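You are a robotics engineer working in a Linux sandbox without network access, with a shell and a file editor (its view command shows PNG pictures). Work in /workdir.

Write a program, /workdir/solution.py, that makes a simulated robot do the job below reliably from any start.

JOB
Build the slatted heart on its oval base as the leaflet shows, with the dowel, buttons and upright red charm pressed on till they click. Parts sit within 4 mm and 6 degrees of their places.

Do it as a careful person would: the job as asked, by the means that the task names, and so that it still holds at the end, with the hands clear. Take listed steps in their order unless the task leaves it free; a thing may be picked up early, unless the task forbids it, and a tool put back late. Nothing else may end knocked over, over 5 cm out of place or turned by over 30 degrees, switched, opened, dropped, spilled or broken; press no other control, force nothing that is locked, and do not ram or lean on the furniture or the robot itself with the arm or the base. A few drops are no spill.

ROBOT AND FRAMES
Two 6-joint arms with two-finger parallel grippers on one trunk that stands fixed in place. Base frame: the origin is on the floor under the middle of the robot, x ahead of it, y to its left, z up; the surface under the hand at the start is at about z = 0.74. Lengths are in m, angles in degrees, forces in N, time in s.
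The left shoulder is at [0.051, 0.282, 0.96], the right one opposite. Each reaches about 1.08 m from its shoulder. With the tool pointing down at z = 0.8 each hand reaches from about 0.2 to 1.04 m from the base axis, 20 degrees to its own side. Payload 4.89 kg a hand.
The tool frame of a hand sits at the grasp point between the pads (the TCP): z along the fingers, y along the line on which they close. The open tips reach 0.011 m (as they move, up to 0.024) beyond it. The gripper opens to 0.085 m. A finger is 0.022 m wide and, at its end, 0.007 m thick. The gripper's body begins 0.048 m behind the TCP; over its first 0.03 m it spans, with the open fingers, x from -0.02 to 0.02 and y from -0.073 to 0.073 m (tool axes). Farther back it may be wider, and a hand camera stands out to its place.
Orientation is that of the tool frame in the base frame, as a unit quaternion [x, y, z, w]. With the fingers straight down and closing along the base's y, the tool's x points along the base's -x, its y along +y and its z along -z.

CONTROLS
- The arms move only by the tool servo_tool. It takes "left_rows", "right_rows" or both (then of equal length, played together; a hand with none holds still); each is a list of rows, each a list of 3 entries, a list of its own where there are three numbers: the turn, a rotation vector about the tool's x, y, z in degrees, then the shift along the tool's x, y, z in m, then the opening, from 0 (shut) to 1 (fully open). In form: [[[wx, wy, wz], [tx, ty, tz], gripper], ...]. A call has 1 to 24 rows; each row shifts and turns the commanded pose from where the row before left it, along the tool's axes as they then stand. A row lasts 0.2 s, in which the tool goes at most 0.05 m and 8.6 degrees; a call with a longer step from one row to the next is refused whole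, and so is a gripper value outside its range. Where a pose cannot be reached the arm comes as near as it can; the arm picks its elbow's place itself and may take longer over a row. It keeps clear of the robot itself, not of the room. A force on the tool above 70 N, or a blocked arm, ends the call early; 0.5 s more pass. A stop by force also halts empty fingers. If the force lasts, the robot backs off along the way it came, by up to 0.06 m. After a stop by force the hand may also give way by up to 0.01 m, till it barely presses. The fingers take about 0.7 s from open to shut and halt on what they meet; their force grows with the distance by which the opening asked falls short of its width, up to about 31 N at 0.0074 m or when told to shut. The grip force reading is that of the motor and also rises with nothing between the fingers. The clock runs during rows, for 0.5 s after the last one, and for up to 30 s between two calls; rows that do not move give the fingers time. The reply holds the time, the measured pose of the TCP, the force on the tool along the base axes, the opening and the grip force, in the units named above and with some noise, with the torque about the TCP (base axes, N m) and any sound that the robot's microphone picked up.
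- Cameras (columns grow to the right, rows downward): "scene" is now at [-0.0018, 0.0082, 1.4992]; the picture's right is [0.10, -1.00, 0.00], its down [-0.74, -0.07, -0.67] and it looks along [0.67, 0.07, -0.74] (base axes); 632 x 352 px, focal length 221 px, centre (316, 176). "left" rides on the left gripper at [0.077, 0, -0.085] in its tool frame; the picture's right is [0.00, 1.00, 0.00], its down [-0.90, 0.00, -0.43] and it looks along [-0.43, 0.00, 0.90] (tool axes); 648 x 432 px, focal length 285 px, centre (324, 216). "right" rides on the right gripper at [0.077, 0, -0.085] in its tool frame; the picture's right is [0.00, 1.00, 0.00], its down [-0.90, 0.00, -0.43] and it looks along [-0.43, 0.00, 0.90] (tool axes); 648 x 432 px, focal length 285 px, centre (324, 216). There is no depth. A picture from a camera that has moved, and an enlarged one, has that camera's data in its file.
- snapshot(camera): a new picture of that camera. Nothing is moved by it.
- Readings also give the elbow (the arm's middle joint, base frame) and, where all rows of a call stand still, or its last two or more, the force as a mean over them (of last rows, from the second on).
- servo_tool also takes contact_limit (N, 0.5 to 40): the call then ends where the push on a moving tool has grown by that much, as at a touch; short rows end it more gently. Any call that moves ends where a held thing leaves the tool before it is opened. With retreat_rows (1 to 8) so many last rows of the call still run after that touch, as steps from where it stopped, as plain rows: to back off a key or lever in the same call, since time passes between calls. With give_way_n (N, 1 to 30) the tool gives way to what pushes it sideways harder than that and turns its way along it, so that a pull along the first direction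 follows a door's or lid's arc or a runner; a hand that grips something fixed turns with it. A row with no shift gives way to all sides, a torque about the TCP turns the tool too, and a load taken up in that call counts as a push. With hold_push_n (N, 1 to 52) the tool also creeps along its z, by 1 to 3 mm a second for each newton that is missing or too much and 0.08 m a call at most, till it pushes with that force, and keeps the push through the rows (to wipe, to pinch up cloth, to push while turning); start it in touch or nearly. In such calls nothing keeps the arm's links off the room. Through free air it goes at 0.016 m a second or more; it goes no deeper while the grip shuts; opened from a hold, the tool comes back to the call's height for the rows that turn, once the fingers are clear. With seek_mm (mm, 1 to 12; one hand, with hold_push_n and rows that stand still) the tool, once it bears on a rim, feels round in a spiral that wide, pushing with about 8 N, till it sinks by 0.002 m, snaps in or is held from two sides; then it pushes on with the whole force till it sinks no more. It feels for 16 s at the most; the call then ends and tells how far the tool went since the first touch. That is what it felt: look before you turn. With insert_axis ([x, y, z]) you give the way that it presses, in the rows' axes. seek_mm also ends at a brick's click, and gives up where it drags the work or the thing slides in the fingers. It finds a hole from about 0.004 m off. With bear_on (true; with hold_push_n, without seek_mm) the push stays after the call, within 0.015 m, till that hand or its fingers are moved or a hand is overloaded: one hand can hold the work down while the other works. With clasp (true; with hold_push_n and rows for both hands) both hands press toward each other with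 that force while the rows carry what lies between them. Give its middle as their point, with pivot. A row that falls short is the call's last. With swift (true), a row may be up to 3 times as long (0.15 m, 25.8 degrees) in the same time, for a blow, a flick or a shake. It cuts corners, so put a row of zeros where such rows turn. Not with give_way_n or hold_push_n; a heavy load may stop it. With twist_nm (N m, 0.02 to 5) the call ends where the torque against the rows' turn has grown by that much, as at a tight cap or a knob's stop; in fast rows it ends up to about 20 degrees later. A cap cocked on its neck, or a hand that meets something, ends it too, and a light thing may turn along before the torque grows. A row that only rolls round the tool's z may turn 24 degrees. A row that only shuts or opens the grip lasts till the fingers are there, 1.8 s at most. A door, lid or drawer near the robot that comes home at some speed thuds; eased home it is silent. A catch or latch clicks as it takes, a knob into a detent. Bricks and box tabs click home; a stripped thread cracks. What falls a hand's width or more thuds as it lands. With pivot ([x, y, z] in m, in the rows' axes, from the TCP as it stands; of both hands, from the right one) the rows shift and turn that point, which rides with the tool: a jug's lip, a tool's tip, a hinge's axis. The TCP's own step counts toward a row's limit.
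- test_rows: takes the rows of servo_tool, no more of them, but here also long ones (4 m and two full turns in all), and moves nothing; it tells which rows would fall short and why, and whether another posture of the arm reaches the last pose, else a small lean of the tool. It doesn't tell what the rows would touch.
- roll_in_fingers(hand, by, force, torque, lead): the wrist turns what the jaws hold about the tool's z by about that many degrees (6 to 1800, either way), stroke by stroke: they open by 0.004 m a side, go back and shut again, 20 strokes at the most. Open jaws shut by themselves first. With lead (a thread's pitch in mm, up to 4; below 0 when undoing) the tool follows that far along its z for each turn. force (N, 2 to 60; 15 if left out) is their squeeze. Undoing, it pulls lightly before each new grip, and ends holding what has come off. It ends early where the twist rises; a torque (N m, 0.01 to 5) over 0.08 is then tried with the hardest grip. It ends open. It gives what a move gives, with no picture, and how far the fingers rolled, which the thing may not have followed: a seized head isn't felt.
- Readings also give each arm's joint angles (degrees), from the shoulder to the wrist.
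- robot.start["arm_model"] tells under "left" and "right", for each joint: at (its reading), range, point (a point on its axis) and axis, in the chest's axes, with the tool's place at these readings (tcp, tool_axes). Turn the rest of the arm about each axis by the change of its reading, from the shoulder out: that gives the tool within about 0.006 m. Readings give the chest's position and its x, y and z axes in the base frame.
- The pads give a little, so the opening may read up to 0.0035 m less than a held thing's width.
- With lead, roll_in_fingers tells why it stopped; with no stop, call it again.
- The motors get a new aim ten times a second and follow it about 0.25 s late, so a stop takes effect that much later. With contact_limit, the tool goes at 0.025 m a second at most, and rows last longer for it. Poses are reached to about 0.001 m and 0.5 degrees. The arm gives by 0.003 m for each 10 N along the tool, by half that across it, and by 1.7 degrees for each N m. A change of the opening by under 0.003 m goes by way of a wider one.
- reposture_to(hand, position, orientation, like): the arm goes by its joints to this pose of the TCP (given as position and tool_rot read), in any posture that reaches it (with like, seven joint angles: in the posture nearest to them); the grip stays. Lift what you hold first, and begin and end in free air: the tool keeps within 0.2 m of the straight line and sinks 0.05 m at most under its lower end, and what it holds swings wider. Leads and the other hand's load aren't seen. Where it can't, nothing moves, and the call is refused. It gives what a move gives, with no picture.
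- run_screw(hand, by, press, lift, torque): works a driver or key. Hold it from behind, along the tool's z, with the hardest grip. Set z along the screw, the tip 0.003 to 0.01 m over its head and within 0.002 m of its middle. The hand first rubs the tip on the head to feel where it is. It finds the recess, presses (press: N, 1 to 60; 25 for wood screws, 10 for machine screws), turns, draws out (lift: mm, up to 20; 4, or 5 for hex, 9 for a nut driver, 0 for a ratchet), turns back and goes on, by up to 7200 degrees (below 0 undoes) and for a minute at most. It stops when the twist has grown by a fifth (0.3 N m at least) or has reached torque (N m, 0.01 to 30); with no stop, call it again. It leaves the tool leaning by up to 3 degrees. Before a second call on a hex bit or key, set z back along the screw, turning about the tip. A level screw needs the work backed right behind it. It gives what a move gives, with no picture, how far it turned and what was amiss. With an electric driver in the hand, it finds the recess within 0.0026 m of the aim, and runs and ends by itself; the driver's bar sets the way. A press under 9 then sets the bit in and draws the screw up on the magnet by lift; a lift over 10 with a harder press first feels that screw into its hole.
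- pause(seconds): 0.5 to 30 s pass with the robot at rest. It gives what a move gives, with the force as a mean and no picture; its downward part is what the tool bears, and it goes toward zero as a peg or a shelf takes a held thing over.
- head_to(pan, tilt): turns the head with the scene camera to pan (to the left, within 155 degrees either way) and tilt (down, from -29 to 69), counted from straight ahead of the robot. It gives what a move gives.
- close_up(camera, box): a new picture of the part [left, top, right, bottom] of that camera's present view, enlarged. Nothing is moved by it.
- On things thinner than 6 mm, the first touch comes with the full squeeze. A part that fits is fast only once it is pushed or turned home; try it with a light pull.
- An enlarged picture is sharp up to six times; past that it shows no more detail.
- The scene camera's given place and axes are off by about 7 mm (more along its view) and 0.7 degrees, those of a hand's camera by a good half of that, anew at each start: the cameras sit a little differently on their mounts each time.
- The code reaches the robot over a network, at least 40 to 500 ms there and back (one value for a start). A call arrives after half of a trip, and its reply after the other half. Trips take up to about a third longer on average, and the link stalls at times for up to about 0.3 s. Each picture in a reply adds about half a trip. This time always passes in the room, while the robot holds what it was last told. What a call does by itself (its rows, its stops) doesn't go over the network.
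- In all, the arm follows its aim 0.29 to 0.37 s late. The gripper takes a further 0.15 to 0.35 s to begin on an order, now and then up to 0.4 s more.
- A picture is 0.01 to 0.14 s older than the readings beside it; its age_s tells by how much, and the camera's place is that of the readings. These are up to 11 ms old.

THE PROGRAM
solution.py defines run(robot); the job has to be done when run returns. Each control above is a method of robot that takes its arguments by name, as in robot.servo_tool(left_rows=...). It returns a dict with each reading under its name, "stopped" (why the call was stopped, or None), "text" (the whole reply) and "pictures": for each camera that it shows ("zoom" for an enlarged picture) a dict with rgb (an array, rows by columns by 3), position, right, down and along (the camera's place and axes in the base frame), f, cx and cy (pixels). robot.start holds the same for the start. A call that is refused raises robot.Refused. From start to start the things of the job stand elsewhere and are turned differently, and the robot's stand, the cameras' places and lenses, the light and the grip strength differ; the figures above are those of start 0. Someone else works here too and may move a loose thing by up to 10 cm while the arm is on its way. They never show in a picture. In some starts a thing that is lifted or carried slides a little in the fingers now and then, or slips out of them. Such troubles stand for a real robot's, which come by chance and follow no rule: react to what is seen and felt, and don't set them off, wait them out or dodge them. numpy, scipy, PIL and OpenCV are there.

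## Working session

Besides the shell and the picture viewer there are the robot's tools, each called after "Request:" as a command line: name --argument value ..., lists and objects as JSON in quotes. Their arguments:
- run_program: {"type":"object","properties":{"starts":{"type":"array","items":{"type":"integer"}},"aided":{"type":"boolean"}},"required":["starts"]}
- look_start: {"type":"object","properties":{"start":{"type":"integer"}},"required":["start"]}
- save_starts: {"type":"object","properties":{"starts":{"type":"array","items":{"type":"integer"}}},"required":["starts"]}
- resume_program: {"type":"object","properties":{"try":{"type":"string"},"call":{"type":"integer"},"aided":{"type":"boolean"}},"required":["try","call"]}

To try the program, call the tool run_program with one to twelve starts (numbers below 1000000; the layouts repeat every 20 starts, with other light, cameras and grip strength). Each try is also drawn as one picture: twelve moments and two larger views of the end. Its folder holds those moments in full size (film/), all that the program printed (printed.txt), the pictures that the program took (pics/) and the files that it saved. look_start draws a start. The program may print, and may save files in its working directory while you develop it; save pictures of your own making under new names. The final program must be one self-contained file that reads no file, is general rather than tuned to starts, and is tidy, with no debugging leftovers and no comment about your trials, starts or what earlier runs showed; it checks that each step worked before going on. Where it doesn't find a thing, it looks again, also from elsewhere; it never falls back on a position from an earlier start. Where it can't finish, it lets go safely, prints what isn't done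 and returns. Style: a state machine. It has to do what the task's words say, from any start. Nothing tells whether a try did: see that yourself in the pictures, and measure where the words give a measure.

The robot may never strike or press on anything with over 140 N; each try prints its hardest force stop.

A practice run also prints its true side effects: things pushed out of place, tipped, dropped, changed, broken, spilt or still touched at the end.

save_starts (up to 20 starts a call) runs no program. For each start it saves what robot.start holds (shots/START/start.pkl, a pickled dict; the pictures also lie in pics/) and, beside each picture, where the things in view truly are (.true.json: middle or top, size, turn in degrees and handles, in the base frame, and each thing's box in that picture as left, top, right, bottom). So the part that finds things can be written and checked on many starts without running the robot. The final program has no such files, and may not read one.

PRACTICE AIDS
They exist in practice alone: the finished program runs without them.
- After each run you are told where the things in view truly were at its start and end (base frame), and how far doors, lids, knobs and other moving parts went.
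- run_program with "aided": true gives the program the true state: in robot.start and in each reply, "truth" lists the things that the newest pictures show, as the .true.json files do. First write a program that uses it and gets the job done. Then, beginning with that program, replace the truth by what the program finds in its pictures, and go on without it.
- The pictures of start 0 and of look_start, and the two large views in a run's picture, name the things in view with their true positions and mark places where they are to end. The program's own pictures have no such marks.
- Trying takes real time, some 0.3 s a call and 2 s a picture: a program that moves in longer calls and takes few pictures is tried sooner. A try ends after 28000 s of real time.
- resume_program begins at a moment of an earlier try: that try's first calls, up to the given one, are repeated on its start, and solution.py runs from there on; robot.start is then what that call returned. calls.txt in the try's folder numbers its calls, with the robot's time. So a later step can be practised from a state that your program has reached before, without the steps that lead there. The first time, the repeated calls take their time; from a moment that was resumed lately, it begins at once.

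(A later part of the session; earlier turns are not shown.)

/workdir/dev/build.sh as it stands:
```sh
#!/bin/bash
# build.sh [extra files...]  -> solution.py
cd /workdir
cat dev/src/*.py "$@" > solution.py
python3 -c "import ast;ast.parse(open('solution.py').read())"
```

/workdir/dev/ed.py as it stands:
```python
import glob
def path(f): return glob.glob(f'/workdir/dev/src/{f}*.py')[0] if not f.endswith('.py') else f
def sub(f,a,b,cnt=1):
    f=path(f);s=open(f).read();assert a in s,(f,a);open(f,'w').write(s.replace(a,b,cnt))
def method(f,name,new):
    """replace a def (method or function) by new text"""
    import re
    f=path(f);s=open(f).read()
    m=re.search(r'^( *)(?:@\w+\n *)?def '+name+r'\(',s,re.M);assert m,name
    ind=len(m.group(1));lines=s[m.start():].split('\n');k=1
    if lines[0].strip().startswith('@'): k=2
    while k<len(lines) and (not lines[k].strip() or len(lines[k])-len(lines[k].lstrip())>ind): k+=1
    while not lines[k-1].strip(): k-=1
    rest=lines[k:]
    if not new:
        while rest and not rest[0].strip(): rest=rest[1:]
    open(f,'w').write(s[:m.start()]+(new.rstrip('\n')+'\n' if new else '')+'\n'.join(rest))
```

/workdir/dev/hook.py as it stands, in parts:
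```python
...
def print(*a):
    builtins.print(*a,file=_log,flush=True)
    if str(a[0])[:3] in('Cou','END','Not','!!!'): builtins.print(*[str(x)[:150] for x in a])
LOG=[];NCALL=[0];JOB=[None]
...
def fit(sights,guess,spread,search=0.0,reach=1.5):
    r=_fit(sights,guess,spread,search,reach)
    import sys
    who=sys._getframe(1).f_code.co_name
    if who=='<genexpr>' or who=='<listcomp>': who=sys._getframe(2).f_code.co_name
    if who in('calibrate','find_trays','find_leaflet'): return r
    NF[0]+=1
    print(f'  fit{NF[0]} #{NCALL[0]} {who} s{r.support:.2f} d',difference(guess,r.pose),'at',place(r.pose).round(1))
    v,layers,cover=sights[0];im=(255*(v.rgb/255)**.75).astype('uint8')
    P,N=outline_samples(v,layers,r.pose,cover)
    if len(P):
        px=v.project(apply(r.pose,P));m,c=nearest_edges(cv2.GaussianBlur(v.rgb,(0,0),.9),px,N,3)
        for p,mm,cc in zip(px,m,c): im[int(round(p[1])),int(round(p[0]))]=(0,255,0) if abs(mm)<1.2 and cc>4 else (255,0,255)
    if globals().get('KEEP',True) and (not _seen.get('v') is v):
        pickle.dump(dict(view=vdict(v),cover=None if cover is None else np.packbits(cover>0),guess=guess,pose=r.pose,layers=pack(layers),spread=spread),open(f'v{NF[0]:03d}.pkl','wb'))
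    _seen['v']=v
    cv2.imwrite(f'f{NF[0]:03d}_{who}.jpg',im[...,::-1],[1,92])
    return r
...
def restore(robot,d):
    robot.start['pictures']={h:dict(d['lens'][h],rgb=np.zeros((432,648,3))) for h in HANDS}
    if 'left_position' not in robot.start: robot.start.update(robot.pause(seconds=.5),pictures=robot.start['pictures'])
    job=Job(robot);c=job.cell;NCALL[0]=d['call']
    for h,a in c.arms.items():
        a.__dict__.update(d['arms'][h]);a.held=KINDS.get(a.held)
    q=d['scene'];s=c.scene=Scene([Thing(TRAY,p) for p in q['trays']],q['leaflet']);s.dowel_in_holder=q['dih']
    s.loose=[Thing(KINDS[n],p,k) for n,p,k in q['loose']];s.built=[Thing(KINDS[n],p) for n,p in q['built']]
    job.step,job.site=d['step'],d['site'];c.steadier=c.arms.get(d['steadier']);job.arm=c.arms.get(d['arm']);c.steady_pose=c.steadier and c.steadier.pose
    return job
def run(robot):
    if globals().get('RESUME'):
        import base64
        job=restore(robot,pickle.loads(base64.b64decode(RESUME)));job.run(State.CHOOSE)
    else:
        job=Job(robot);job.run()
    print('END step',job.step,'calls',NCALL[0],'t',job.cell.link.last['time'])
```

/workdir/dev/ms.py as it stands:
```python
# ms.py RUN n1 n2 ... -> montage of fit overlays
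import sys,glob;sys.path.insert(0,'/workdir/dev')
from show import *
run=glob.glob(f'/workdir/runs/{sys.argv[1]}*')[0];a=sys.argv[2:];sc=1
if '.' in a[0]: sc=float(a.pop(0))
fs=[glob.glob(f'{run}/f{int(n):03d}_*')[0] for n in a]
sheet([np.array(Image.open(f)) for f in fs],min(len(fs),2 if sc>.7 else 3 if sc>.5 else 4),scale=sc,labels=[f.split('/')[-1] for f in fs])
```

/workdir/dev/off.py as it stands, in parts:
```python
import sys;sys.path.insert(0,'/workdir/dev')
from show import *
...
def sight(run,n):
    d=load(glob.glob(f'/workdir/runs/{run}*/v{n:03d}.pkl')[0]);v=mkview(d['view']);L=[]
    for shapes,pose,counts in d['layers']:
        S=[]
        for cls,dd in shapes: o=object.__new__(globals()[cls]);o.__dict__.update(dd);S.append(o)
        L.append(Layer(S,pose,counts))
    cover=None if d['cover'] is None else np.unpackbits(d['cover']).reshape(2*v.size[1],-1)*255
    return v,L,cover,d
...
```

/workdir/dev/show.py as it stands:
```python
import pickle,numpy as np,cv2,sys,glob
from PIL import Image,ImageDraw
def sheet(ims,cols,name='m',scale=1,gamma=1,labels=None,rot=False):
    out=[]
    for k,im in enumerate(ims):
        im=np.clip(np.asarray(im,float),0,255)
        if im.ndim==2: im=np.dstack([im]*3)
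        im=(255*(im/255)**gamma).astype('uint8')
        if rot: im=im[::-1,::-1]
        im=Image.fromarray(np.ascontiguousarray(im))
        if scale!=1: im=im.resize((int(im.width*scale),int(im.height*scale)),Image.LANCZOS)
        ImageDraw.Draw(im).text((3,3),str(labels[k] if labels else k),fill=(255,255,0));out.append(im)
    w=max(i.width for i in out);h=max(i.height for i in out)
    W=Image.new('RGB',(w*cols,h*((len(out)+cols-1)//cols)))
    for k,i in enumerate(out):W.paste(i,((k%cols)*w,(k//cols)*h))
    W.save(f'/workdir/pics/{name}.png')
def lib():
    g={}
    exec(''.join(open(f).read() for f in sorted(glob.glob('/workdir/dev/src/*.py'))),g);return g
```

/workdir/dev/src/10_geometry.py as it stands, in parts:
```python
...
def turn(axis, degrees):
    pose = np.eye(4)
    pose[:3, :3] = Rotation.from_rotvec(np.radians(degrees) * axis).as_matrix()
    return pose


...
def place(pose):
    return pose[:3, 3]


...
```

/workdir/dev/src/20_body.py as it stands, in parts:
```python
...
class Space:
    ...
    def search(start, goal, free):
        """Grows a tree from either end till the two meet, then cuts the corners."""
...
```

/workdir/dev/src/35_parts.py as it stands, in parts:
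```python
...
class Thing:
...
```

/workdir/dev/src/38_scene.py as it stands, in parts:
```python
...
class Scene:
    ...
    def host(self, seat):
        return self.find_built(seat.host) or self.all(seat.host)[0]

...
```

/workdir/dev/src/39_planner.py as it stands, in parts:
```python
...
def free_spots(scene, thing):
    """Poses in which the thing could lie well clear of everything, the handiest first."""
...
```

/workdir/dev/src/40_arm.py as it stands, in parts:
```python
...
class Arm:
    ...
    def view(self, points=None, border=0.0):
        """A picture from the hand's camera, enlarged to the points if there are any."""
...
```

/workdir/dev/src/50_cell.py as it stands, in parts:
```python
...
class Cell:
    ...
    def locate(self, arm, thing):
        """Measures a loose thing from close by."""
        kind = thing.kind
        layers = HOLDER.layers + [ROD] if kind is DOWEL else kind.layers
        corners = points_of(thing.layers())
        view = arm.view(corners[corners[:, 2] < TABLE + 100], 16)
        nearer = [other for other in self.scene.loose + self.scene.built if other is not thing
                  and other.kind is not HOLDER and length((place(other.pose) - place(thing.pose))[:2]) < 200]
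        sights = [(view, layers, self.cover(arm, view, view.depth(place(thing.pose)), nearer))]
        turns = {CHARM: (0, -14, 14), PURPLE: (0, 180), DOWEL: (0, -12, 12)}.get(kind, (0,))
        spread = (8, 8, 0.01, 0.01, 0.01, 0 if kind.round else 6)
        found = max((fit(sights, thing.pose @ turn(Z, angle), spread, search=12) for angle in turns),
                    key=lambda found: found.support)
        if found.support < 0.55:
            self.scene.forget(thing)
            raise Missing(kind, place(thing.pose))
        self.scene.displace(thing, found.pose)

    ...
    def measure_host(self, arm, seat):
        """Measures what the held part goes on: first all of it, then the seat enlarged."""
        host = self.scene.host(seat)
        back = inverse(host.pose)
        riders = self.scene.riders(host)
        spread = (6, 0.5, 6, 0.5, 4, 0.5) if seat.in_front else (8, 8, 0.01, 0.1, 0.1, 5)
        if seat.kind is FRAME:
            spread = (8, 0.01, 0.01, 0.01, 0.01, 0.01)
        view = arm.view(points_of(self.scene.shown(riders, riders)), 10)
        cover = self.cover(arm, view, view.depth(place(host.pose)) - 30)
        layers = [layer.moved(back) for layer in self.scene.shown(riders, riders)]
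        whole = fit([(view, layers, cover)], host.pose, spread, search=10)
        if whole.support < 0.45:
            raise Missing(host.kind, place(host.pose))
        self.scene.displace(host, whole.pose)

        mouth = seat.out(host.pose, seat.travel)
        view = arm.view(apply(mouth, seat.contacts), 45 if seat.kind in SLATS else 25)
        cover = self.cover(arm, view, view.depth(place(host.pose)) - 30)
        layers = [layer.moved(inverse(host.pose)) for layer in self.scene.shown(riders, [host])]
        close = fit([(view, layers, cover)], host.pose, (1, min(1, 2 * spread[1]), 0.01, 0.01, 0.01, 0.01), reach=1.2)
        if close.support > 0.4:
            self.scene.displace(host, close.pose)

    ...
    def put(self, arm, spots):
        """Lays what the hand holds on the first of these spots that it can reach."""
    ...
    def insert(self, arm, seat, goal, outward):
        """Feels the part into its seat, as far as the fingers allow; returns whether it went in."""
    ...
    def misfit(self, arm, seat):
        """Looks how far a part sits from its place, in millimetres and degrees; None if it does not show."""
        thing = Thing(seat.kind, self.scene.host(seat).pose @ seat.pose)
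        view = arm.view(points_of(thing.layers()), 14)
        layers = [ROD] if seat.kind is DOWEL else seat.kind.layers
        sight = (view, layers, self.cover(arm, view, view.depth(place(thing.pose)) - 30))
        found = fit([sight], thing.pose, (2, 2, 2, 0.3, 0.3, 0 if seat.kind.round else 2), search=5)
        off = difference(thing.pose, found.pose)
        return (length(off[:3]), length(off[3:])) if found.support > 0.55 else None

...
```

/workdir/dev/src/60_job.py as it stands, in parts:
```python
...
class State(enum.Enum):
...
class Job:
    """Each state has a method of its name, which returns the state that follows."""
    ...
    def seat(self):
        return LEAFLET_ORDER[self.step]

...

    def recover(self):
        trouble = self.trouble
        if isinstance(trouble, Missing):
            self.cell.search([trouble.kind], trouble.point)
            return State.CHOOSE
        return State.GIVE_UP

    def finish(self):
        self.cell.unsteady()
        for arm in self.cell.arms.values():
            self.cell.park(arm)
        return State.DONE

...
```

View /workdir/runs/040_start9/film.png

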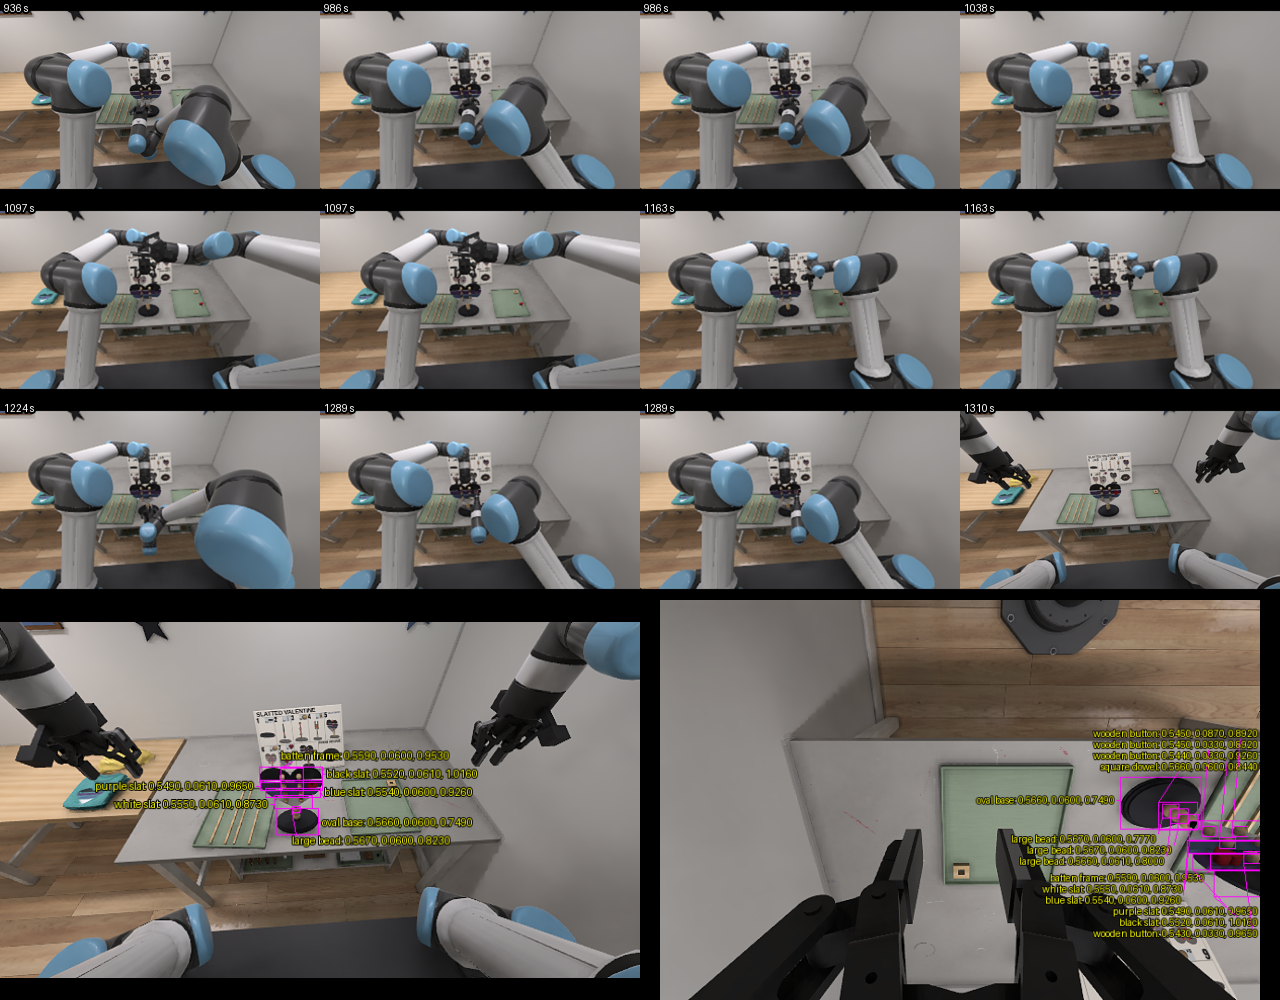

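```bash
cd /workdir; python3 dev/ms.py 040 0.6 13 14 18 19; cat dev/src/30_*.py dev/src/25_*.py
```

```text
# ------------------------------------------------------------------ pictures

def window_around(camera, lens, points, border):
    """The part [left, top, right, bottom] of a camera's picture that shows the points."""
    size = np.array(lens["rgb"].shape[1::-1])
    seen = apply(inverse(camera), np.reshape(points, (-1, 3)))
    depth = np.maximum(seen[:, 2:], 40)
    pixels = (lens["cx"], lens["cy"]) + lens["f"] * seen[:, :2] / depth
    low = np.clip((pixels - lens["f"] * border / depth).min(0), 0, size)
    high = np.clip((pixels + lens["f"] * border / depth).max(0), 0, size)
    half = size / 2 * np.clip(((high - low) / size).max(), 1 / 6, 1)
    middle = np.clip((low + high) / 2, half, size - half)
    return [int(round(edge)) for edge in (*(middle - half), *(middle + half))]


class View:
    """A picture with the pose of the tool whose camera took it."""

    def __init__(self, picture, tool, mount, gap):
        self.rgb = np.asarray(picture["rgb"], np.float32)
        self.size = np.array(self.rgb.shape[1::-1])
        self.f, self.centre = picture["f"], np.array([picture["cx"], picture["cy"]]) - 0.5
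        self.tool, self.camera, self.gap = tool, tool @ mount, gap

    def cropped(self, low, high):
        """The same camera with another frame; it has no picture."""
        part = copy.copy(self)
        part.rgb, part.size, part.centre = None, high - low, self.centre - low
        return part

    def depth(self, points):
        return (points - place(self.camera)) @ self.camera[:3, 2]

    def project(self, points):
        seen = (points - place(self.camera)) @ self.camera[:3, :3]
        return self.centre + self.f * seen[..., :2] / np.maximum(seen[..., 2:], 10)

    def on_level(self, pixels, height):
        """Where the pixels' rays meet a level plane."""
        slopes = (np.asarray(pixels, float) - self.centre) / self.f
        rays = np.concatenate([slopes, np.ones_like(slopes[..., :1])], -1) @ self.camera[:3, :3].T
        return place(self.camera) + rays * (height - self.camera[2, 3]) / rays[..., 2:]


def draw(view, layers, pose):
    """A map of which layer shows where, at twice the picture's size, and each layer's edges."""
    canvas = np.zeros(2 * view.size[::-1], np.uint8)
    edges = []
    for number, layer in enumerate(layers, 1):
        def project(points, world=pose @ layer.pose):
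            return np.clip(16 * view.project(apply(world, points)) + 4, -3e5, 3e5).round().astype(np.int32)
        found = np.vstack([shape.draw(canvas, project, number) for shape in layer.shapes])
        edges.append(apply(layer.pose, found))
    return canvas, edges


def draw_balls(view, balls, canvas):
    scale = len(canvas) / view.size[1]
    for pixel, depth, radius in zip(view.project(balls[:, :3]), view.depth(balls[:, :3]), balls[:, 3]):
        if depth > radius + 10 and np.abs(pixel).max() < 5000:
            centre = tuple(int(v) for v in pixel * scale)
            cv2.circle(canvas, centre, int(scale * view.f * radius / depth), 255, -1)
    return canvas


def gripper_cover(view):
    """Where the camera's own gripper hides the scene, at twice the picture's size."""
    tip, shapes = fingertip(view.gap), [block((-14, 14), (-30, 30), (-80, -47))]
    for side in (-1, 1):
        pad = side * (view.gap / 2 + np.array([-0.6, 7.7, 14.0]))
        shapes += [block((-11.6, 11.6), pad[:2], (tip - 39, tip + 0.6)),
                   block((-9, 9), pad[1:], (tip - 42, tip - 2.5))]
    canvas = draw(view, [Layer(shapes)], view.tool)[0] * np.uint8(255)
    balls = hand_balls(view.gap)
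    balls = balls[balls[:, 0] < 30] + (0, 0, 0, 1.5)
    return draw_balls(view, np.c_[apply(view.tool, balls[:, :3]), balls[:, 3]], canvas)


def gripper_edges(gap):
    """The edges of the pads and the palm that the hand's own camera sees."""
    pad = np.array([[(-11, 0, -35), (-11, 0, -6)], [(-6, 0, 0), (6, 0, 0)],
                    [(10.4, 1, -2.7), (10.4, 5.5, -2.7)], [(11, 6.6, -34), (11, 6.6, -14)],
                    [(11, 1.5, -34), (11, 1.5, -5)], [(11, 2.5, -37.5), (11, 5.5, -37.5)],
                    [(-11, 0.5, -37.4), (-11, 2.5, -37.4)]]) + (0, gap / 2 + 0.08, fingertip(gap))
    palm = np.array([[(10.17, 8.5, -48.6), (10.17, 15.5, -48.6)]])
    edges = np.vstack([pad, palm]) if gap > 40 else pad
    return [Layer([Wire(np.vstack([edges, edges * (1, -1, 1)]))])]


def pick_out(image, pixels):
    """The image's values at these places."""
    where = np.ascontiguousarray(pixels, np.float32).reshape(len(pixels), -1, 2)
    values = cv2.remap(image, where, None, cv2.INTER_LINEAR, borderMode=cv2.BORDER_REPLICATE)
    return values.reshape(np.shape(pixels)[:-1] + image.shape[2:])


def outline_samples(view, layers, pose, cover):
    """Points of the model on outlines that show in the picture, with their normals there."""
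    canvas, edges = draw(view, layers, pose)
    if cover is not None:
        canvas = np.maximum(canvas, cover)
    points, normals = [np.zeros((0, 3))], [np.zeros((0, 2))]
    for number, (layer, ends) in enumerate(zip(layers, edges), 1):
        ends = ends[(view.depth(apply(pose, ends)) > 30).all(1)]
        if not layer.counts or not len(ends):
            continue
        along = np.diff(view.project(apply(pose, ends)), axis=1)[:, 0]
        marks = np.r_[0, np.cumsum(length(along))]
        steps = np.arange(1.5, marks[-1], 3.0)
        edge = np.searchsorted(marks, steps) - 1
        share = (steps - marks[edge]) / (marks[edge + 1] - marks[edge])
        point = ends[edge, 0] + share[:, None] * (ends[edge, 1] - ends[edge, 0])
        normal = unit(along[edge])[:, ::-1] * (1, -1)
        pixel = view.project(apply(pose, point))
        inside = ((pixel > 3) & (pixel < view.size - 4)).all(1)
        point, normal, pixel = point[inside], normal[inside], pixel[inside]
        near, far = (canvas[tuple((2 * pixel + 1 + side * normal).astype(int).T[::-1])] for side in (-2, 2))
        shows = (np.maximum(near, far) == number) & (near != far)
        if isinstance(layer.shapes[0], Wire):
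            shows = np.maximum(near, far) < number
        points.append(point[shows])
        normals.append((normal * np.where(far > near, -1, 1)[:, None])[shows])
    return np.vstack(points), np.vstack(normals)


def best_offset(view, pixels, normals, radius):
    """The shift in the picture that lays the outline best on edges."""
    step = max(1.0, radius / 14)
    blurred = cv2.GaussianBlur(view.rgb, (0, 0), step)
    thin = max(1, len(pixels) // 200)
    ticks = np.arange(-radius, radius + 0.1, step)
    offsets = np.array(list(itertools.product(ticks, ticks)))
    spots = pixels[::thin, None] + offsets
    across = step * normals[::thin, None]
    contrast = length(pick_out(blurred, spots + across) - pick_out(blurred, spots - across))
    worth = np.sqrt(np.minimum(contrast, 60)).mean(0)
    return offsets[np.argmax(worth * (1 - 0.1 * (length(offsets) / radius) ** 2))]


def nearest_edges(image, pixels, normals, radius):
    """How far along each normal the likeliest edge lies, and its contrast."""
    ticks = np.arange(-np.ceil(radius) - 2, np.ceil(radius) + 3)
    spots = pixels[:, None] + ticks[:, None] * normals[:, None]
    sideways = 1.5 * normals[:, None, ::-1] * (1, -1)
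    profile = sum(pick_out(image, spots + k * sideways) for k in (-1, 0, 1)) / 3
    slope = length(profile[:, 2:] - profile[:, :-2])
    before, peak, after = slope[:, :-2], slope[:, 1:-1], slope[:, 2:]
    worth = np.sqrt(peak) * ((peak >= before) & (peak > after)) * np.exp(-0.7 * (ticks[2:-2] / radius) ** 2)
    best = np.arange(len(pixels)), worth.argmax(1)
    fine = (after - before)[best] / np.maximum(2 * (2 * peak - before - after)[best], 1e-6)
    found = worth[best] > 0
    return ticks[2:-2][best[1]] + np.where(found, fine, 0), peak[best] * found


@dataclass
class Fit:
    pose: np.ndarray
    support: float
    doubt: np.ndarray


def fit(sights, guess, spread, search=0.0, reach=1.5):
    """Moves a model till its outlines lie on the edges in some pictures.

    Each sight is (view, layers, cover). The spread says how far the pose may be from the
    guess, along and about the model's own axes. The result's support is the share of the
    outline that lies on edges, its doubt the remaining uncertainty along the same axes.
    """
    images = [cv2.GaussianBlur(view.rgb, (0, 0), 0.9) for view, _, _ in sights]
    stiffness = np.diag(1 / np.maximum(np.asarray(spread, float), 1e-3) ** 2)
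    pose, result = guess, Fit(guess, 0.0, np.asarray(spread, float))
    rounds = [None] * (search > 0) + [reach, reach, reach / 2, reach / 2, 0.45, 0.3, 0.3]
    for radius in rounds:
        rows, misses, contrasts, limits = [], [], [], []
        for (view, layers, cover), image in zip(sights, images):
            points, normals = outline_samples(view, layers, pose, cover)
            if len(points) < 12:
                continue
            world = apply(pose, points)
            pixels, scale = view.project(world), view.f / view.depth(world)
            limit = max(2.0, (radius or search) * np.median(scale))
            if radius is None:
                miss = normals @ best_offset(view, pixels, normals, limit)
                contrast, limit = np.full(len(miss), 20.0), 1000.0
            else:
                miss, contrast = nearest_edges(image, pixels, normals, limit)
            outward = np.c_[normals, -(normals * (pixels - view.centre)).sum(1) / view.f] * scale[:, None]
            outward = outward @ view.camera[:3, :3].T @ pose[:3, :3]
            rows.append(np.c_[outward, np.radians(np.cross(points, outward))])
            misses.append(miss)
            contrasts.append(contrast)
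            limits.append(np.full(len(miss), limit))
        if not rows:
            return Fit(guess, 0.0, result.doubt)
        rows = np.vstack(rows)
        miss, contrast, limit = map(np.concatenate, (misses, contrasts, limits))
        step = np.zeros(6)
        for tolerance in (1.0, 0.6, 0.4, 0.3):
            weight = np.clip((contrast - 2) / 12, 0, 1) / (1 + ((miss - rows @ step) / (tolerance * limit)) ** 2) ** 2
            weight *= 0.5 / np.minimum(limit / 2, 4)
            normal_matrix = rows.T @ (rows * weight[:, None]) + stiffness
            step = np.linalg.solve(normal_matrix, rows.T @ (weight * miss) - stiffness @ difference(guess, pose))
        pose = pose @ nudge(step)
        on_edge = (contrast > 4) & (np.abs(miss - rows @ step) < 0.6 * limit)
        result = Fit(pose, float(on_edge.mean()), np.sqrt(np.diag(np.linalg.inv(normal_matrix))))
    return result


# ------------------------------------------------ shapes, as a camera sees them

def circle(radius, x=0.0, y=0.0, start=0.0, end=360.0, count=32):
    angles = np.radians(np.linspace(start, end, count, endpoint=end - start != 360))
    return np.c_[x + radius * np.cos(angles), y + radius * np.sin(angles)]


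def rectangle(x, y):
    return np.array([(x[0], y[0]), (x[1], y[0]), (x[1], y[1]), (x[0], y[1])], float)


def mirrored(right_half):
    right_half = np.array(right_half, float)
    return np.vstack([right_half, right_half[right_half[:, 0] > 0][::-1] * (-1, 1)])


def at_height(outline, z):
    return np.c_[outline, np.full(len(outline), float(z))]


def sides_of(ring):
    return np.stack([ring, np.roll(ring, -1, 0)], 1)


class Prism:
    """An outline drawn out along z."""

    def __init__(self, outline, bottom, top):
        self.faces = np.array([at_height(outline, bottom), at_height(outline, top)])
        low, high = map(sides_of, self.faces)
        self.walls = np.concatenate([low, high[:, ::-1]], 1)
        self.edges = np.vstack([low, high, np.stack(self.faces, 1)])
        self.points = np.vstack(self.faces)

    def draw(self, canvas, project, value):
        """Paints the shape and returns the edges that may lie on its outline."""
        for face in project(self.faces):
            cv2.fillPoly(canvas, [face], value, shift=3)
        for wall in project(self.walls):
            cv2.fillConvexPoly(canvas, wall, value, shift=3)
        return self.edges


class Lump:
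    """The convex hull of some points."""

    def __init__(self, points):
        self.points = np.array(points, float)

    def draw(self, canvas, project, value):
        pixels = project(self.points)
        hull = cv2.convexHull(pixels, returnPoints=False)[:, 0]
        cv2.fillConvexPoly(canvas, pixels[hull], value, shift=3)
        return sides_of(self.points[hull])


class Wire:
    """Edges that always show."""

    def __init__(self, edges):
        self.edges = np.array(edges, float)
        self.points = self.edges.reshape(-1, 3)

    def draw(self, canvas, project, value):
        return self.edges


def turned(profile, x=0.0, y=0.0, count=40):
    """A convex shape of revolution from its (radius, height) profile."""
    return Lump(np.vstack([at_height(circle(radius, x, y, count=count), z) for radius, z in profile]))


def block(x, y, z):
    return Lump(list(itertools.product(x, y, z)))


@dataclass
class Layer:
    """Shapes of one colour. Later layers of a list hide earlier ones."""
    shapes: list
    pose: np.ndarray = field(default_factory=lambda: np.eye(4))
    counts: bool = True

    def moved(self, pose, counts=True):
        return Layer(self.shapes, pose @ self.pose, self.counts and counts)


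def points_of(layers):
    return np.vstack([apply(layer.pose, shape.points) for layer in layers for shape in layer.shapes])
```

View /workdir/pics/m.png

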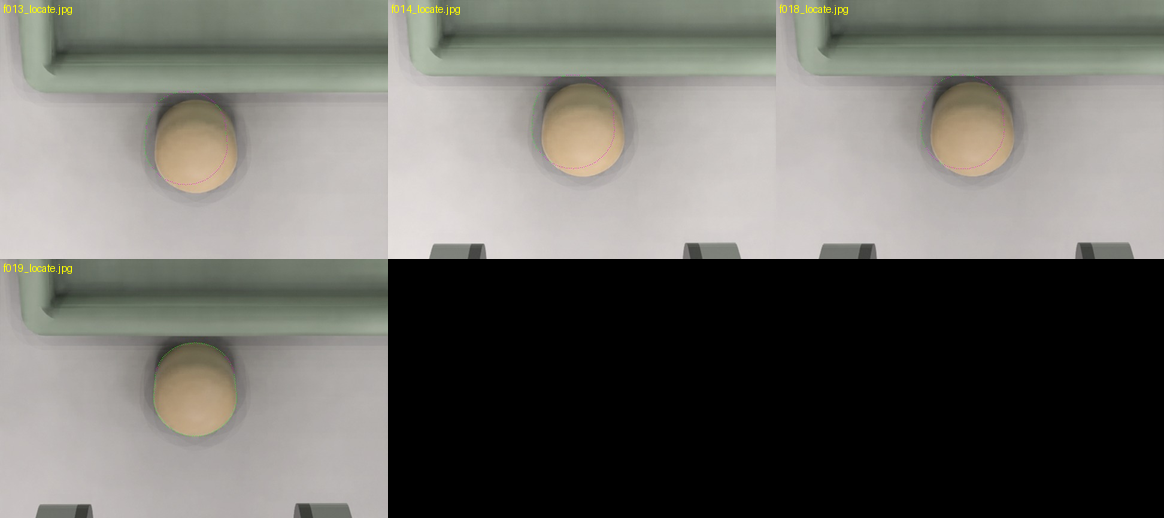

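```bash
cd /workdir; cat > /tmp/e.py <<'E'
import sys;sys.path.insert(0,'/workdir/dev')
from ed import *
sub('30','''    """The shift in the picture that lays the outline best on edges."""
    step = max(1.0, radius / 14)
    blurred = cv2.GaussianBlur(view.rgb, (0, 0), step)
''','''    """The shift in the picture that lays the outline best on edges; hue counts more than shade."""
    step = max(1.0, radius / 14)
    blurred = cv2.GaussianBlur(3 * view.rgb - 2.2 * view.rgb.mean(2, keepdims=True), (0, 0), step)
''')
open(path('30'),'a').write('''def best_fit(sights, guesses, spread, search):
    """The best fit from any of the guesses; the search narrows while the support is poor."""
    fits = [fit(sights, guess, spread, search) for guess in guesses]
    for radius in (search / 3, 0.0):
        best = max(fits, key=lambda found: found.support)
        if best.support > 0.85:
            break
        fits += [fit(sights, guess, spread, radius) for guess in (best.pose, guesses[0])]
    return max(fits, key=lambda found: found.support)


''')
E
python3 /tmp/e.py; cat > /tmp/t.py <<'E'
exec(open('/workdir/dev/off.py').read())
for n in (13,14,15,16,17,18):
    v,L,c,d=sight('040',n);r=fit([(v,L,c)],d['guess'],d['spread'],12);b=best_fit([(v,L,c)],[d['guess']],d['spread'],12);print(r.support,place(r.pose),b.support,place(b.pose))
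E
python3 /tmp/t.py; cat dev/src/37_*.py
```

```text
0.9615384615384616 [ 764.24 -139.81  740.  ] 0.9615384615384616 [ 764.24 -139.81  740.  ]
0.9423076923076923 [ 764.12 -139.87  740.  ] 0.9423076923076923 [ 764.12 -139.87  740.  ]
1.0 [ 764.19 -139.69  740.  ] 1.0 [ 764.19 -139.69  740.  ]
0.9681528662420382 [ 764.26 -139.76  740.  ] 0.9681528662420382 [ 764.26 -139.76  740.  ]
0.9615384615384616 [ 764.15 -139.71  740.  ] 0.9615384615384616 [ 764.15 -139.71  740.  ]
0.9745222929936306 [ 764.2  -139.85  740.  ] 0.9745222929936306 [ 764.2  -139.85  740.  ]
# ----------------------------------------------- spotting things by their colour

def colour_masks(view, hidden):
    """Which pixels have which of the parts' colours, judged against the table's grey."""
    logs = np.log(cv2.GaussianBlur(view.rgb, (0, 0), 0.7) + 3)
    tint, light = logs[..., ::2] - logs[..., 1:2], logs.mean(2)
    bright = ~hidden & (light > np.percentile(light[~hidden], 30))
    samples = tint[bright][::29]
    closeness = np.exp(-(cdist(samples[::11], samples) / 0.025) ** 2)
    grey = np.average(samples, 0, closeness[np.argmax(closeness.sum(1) / (1 + 4 * length(samples[::11])))])
    red, blue = (tint - grey).transpose(2, 0, 1)
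    around = cv2.medianBlur((40 * light).astype(np.uint8), 101) / 40
    level = np.median(light[bright & (length(tint - grey) < 0.04)])
    return {"green": (red < -0.055) & (blue < -0.05),
            "wood": (red - blue > 0.16) & (red > 0.03) & (red < 0.45),
            "red": red > 0.6,
            "blue": (blue - red > 0.33) & (red < -0.08),
            "purple": (red > 0.08) & (red < 0.6) & (blue > 0.27),
            "black": (light < level - 0.7) & (np.abs(red) < 0.15) & (blue > -0.05) & (blue < 0.25),
            "white": (light > np.maximum(around, level - 0.04) + 0.14) & (np.abs(red) < 0.07) & (np.abs(blue) < 0.11)}


def silhouette(view, layers, pose=np.eye(4)):
    """How much of each pixel the layers cover."""
    canvas = (draw(view, layers, pose)[0] > 0).astype(np.float32)
    return cv2.resize(canvas, tuple(view.size), interpolation=cv2.INTER_AREA)


def best_match(view, signal, window, kind, poses):
    """Slides the kind's silhouettes over a window of the signal, which is 1 on its colour,
    -1 on others and 0 where unknown. Returns the best match's quality and pose."""
    best = (-1.0, None)
    corners = points_of(kind.layers)
    for pose in poses:
        pixels = view.project(apply(pose, corners))
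        low, high = np.floor(pixels.min(0)).astype(int) - 4, np.ceil(pixels.max(0)).astype(int) + 5
        if (high - low > view.size).any():
            continue
        shape = silhouette(view.cropped(low, high), kind.layers, pose)
        kernel = shape - 0.8 * (cv2.dilate(shape, np.ones((7, 7))) - cv2.dilate(shape, np.ones((3, 3))))
        play = np.maximum(window[1] - window[0] - (high - low), 0) // 2 + 6 + (high - low) // 6
        first = (window[0] + window[1] - (high - low)) // 2 - play
        part = cv2.warpAffine(signal, np.c_[np.eye(2), -first], tuple(high - low + 2 * play))
        _, score, _, at = cv2.minMaxLoc(cv2.matchTemplate(part, kernel, cv2.TM_CCORR))
        if score / np.abs(kernel).sum() > best[0]:
            middle = apply(pose, corners.mean(0))
            moved = view.on_level(view.project(middle) + first + at - low, middle[2])
            best = score / np.abs(kernel).sum(), shift(moved - middle) @ pose
    return best


def spot(view, mask, hidden, zone, kinds, level):
    """Explains the blobs of one colour that lie in the zone by things of these kinds."""
    signal = np.where(hidden, 0, np.where(mask, 1, -1)).astype(np.float32)
    labels = cv2.connectedComponents((mask & ~hidden).astype(np.uint8))[1]
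    sizes = np.bincount(labels.ravel())
    inside = np.bincount(labels[zone], minlength=len(sizes))
    found = []
    for label in np.flatnonzero((inside >= np.maximum(12, 0.6 * sizes))[1:]) + 1:
        pixels = np.argwhere(labels == label)[:, ::-1]
        for kind in kinds:
            corners = points_of(kind.layers)
            for _ in range(kind.count):
                pixels = pixels[signal[tuple(pixels.T[::-1])] > 0]
                if len(pixels) < 12:
                    break
                middle = view.on_level(pixels.mean(0), TABLE + 5 + corners[:, 2].mean())
                poses = [flat(*middle[:2], level(kind, middle), yaw) @ shift(-corners.mean(0) * (1, 1, 0))
                         for yaw in np.arange(0, kind.period, 15 if kind.round else 6)]
                area = silhouette(view, kind.layers, poses[0]).sum()
                if view.depth(middle) < 100 or not 0.45 * area < len(pixels) < 6 * area:
                    break
                quality, pose = best_match(view, signal, (pixels.min(0), pixels.max(0)), kind, poses)
                if quality < (0.7 if kind.round else 0.55):
                    break
                signal[cv2.dilate(silhouette(view, kind.layers, pose), np.ones((3, 3))) > 0.1] = 0
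                found.append(Thing(kind, pose, quality))
    return found


def find_trays(looks):
    """The trays that the pictures show, from right to left; a look is (view, cover)."""
    sights, spotted = [], []
    for view, cover in looks:
        hidden = cover[::2, ::2] > 0
        green = colour_masks(view, hidden)["green"].astype(np.uint8)
        green = cv2.morphologyEx(cv2.morphologyEx(green, cv2.MORPH_OPEN, np.ones((3, 3))), cv2.MORPH_CLOSE, np.ones((9, 9)))
        cv2.drawContours(green, cv2.findContours(green, cv2.RETR_EXTERNAL, cv2.CHAIN_APPROX_SIMPLE)[0], -1, 1, -1)
        spotted += spot(view, green > 0, hidden, ~hidden, [TRAY], lambda kind, point: TABLE)
        painted = copy.copy(view)
        painted.rgb = np.dstack([60 * green] * 3).astype(np.float32)
        sights.append((painted, TRAY.layers, cover))
    trays = []
    for tray in sorted(spotted, key=lambda thing: -thing.quality):
        if all(length(place(tray.pose) - place(other.pose)) > 200 for other in trays):
            pose = fit(sights, tray.pose, (10, 10, 0.1, 0.1, 0.1, 4), reach=8).pose
            trays.append(Thing(TRAY, flat(*place(pose)[:2], TABLE, heading(pose) % 180 - 180)))
    return sorted(trays[:2], key=lambda tray: tray.pose[1, 3])


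def find_leaflet(looks, middle):
    """Tries places for the leaflet behind the middle of the trays; returns the best fit."""
    corners = points_of(LEAFLET.layers)[[0, 1, 3, 2]]
    outline = np.vstack([np.linspace(a, b, 14)[1:-1] for a, b in sides_of(corners)])
    poses = np.array([flat(middle[0] + x, middle[1] + y, TABLE, yaw) for x in range(260, 440, 8)
                      for y in range(-160, 161, 8) for yaw in range(-111, -68, 3)])
    points = [carried(poses, corners.mean(0) + (outline - corners.mean(0)) * grown) for grown in (0.975, 1.025)]
    worth = np.zeros(len(poses))
    for view, cover in looks:
        light = np.log(cv2.GaussianBlur(view.rgb.mean(2), (0, 0), 1.5) + 3)
        light[cover[::2, ::2] > 0] = light[[0, -1]] = light[:, [0, -1]] = np.nan
        inner, outer = (pick_out(light, view.project(ring)) for ring in points)
        worth += np.nansum(np.clip(inner - outer, -0.1, 0.15), 1)
    sights = [(view, LEAFLET.layers, cover) for view, cover in looks]
    return max((fit(sights, poses[k], (20, 20, 0.1, 0.1, 0.1, 4), reach=10) for k in np.argsort(-worth)[:12:4]),
               key=lambda found: found.support)
```

```bash
cd /workdir; ls runs/040_start9/film runs/040_start9/pics | head -30; cat > /tmp/e.py <<'E'
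import sys;sys.path.insert(0,'/workdir/dev')
from ed import *
sub('50','''        found = max((fit(sights, thing.pose @ turn(Z, angle), spread, search=12) for angle in turns),
                    key=lambda found: found.support)
''','''        found = best_fit(sights, [thing.pose @ turn(Z, angle) for angle in turns], spread, 12)
''')
sub('50','''whole = fit([(view, layers, cover)], host.pose, spread, search=10)''','''whole = best_fit([(view, layers, cover)], [host.pose], spread, 10)''')
sub('50','''found = fit([sight], thing.pose, (2, 2, 2, 0.3, 0.3, 0 if seat.kind.round else 2), search=5)''','''found = best_fit([sight], [thing.pose], (2, 2, 2, 0.3, 0.3, 0 if seat.kind.round else 2), 5)''')
method('60','recover','''    def recover(self):
        trouble, cell = self.trouble, self.cell
        if self.scene is None:
            return State.SURVEY
        if isinstance(trouble, Missing):
            cell.search([trouble.kind], trouble.point)
        else:
            for arm in cell.arms.values():
                if arm.held:
                    cell.put(arm, free_spots(self.scene, Thing(arm.held, arm.pose)))
        return State.CHOOSE
''')
s=open('/workdir/dev/hook.py').read()
s=s.replace("if who=='<genexpr>' or who=='<listcomp>': who=sys._getframe(2).f_code.co_name","k=1\n    while who in('<genexpr>','<listcomp>','best_fit'): k+=1;who=sys._getframe(k).f_code.co_name")
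s=s.replace("if str(a[0])[:3] in('Cou','END','Not','!!!'): builtins.print(*[str(x)[:150] for x in a])","if str(a[0])[:3] in('END','Not','!!!'): builtins.print(*[str(x)[:150] for x in a])")
s=s.replace("""        job=Job(robot);job.run()
""","""        job=Job(robot)
        try: job.run()
        except Exception:
            import traceback;print(traceback.format_exc());print('!!! crash')
""")
open('/workdir/dev/hook.py','w').write(s)
E
python3 /tmp/e.py; dev/build.sh dev/hook.py
```

```text
runs/040_start9/film:
00_936s.png
01_986s.png
02_986s.png
03_1038s.png
04_1097s.png
05_1097s.png
06_1163s.png
07_1163s.png
08_1224s.png
09_1289s.png
10_1289s.png
11_1310s.png

runs/040_start9/pics:
567_zoom.json
567_zoom.png
570_zoom.json
570_zoom.png
582_zoom.json
582_zoom.png
583_zoom.json
583_zoom.png
584_zoom.json
584_zoom.png
595_zoom.json
595_zoom.png
601_left.json
601_left.png
602_zoom.json
```

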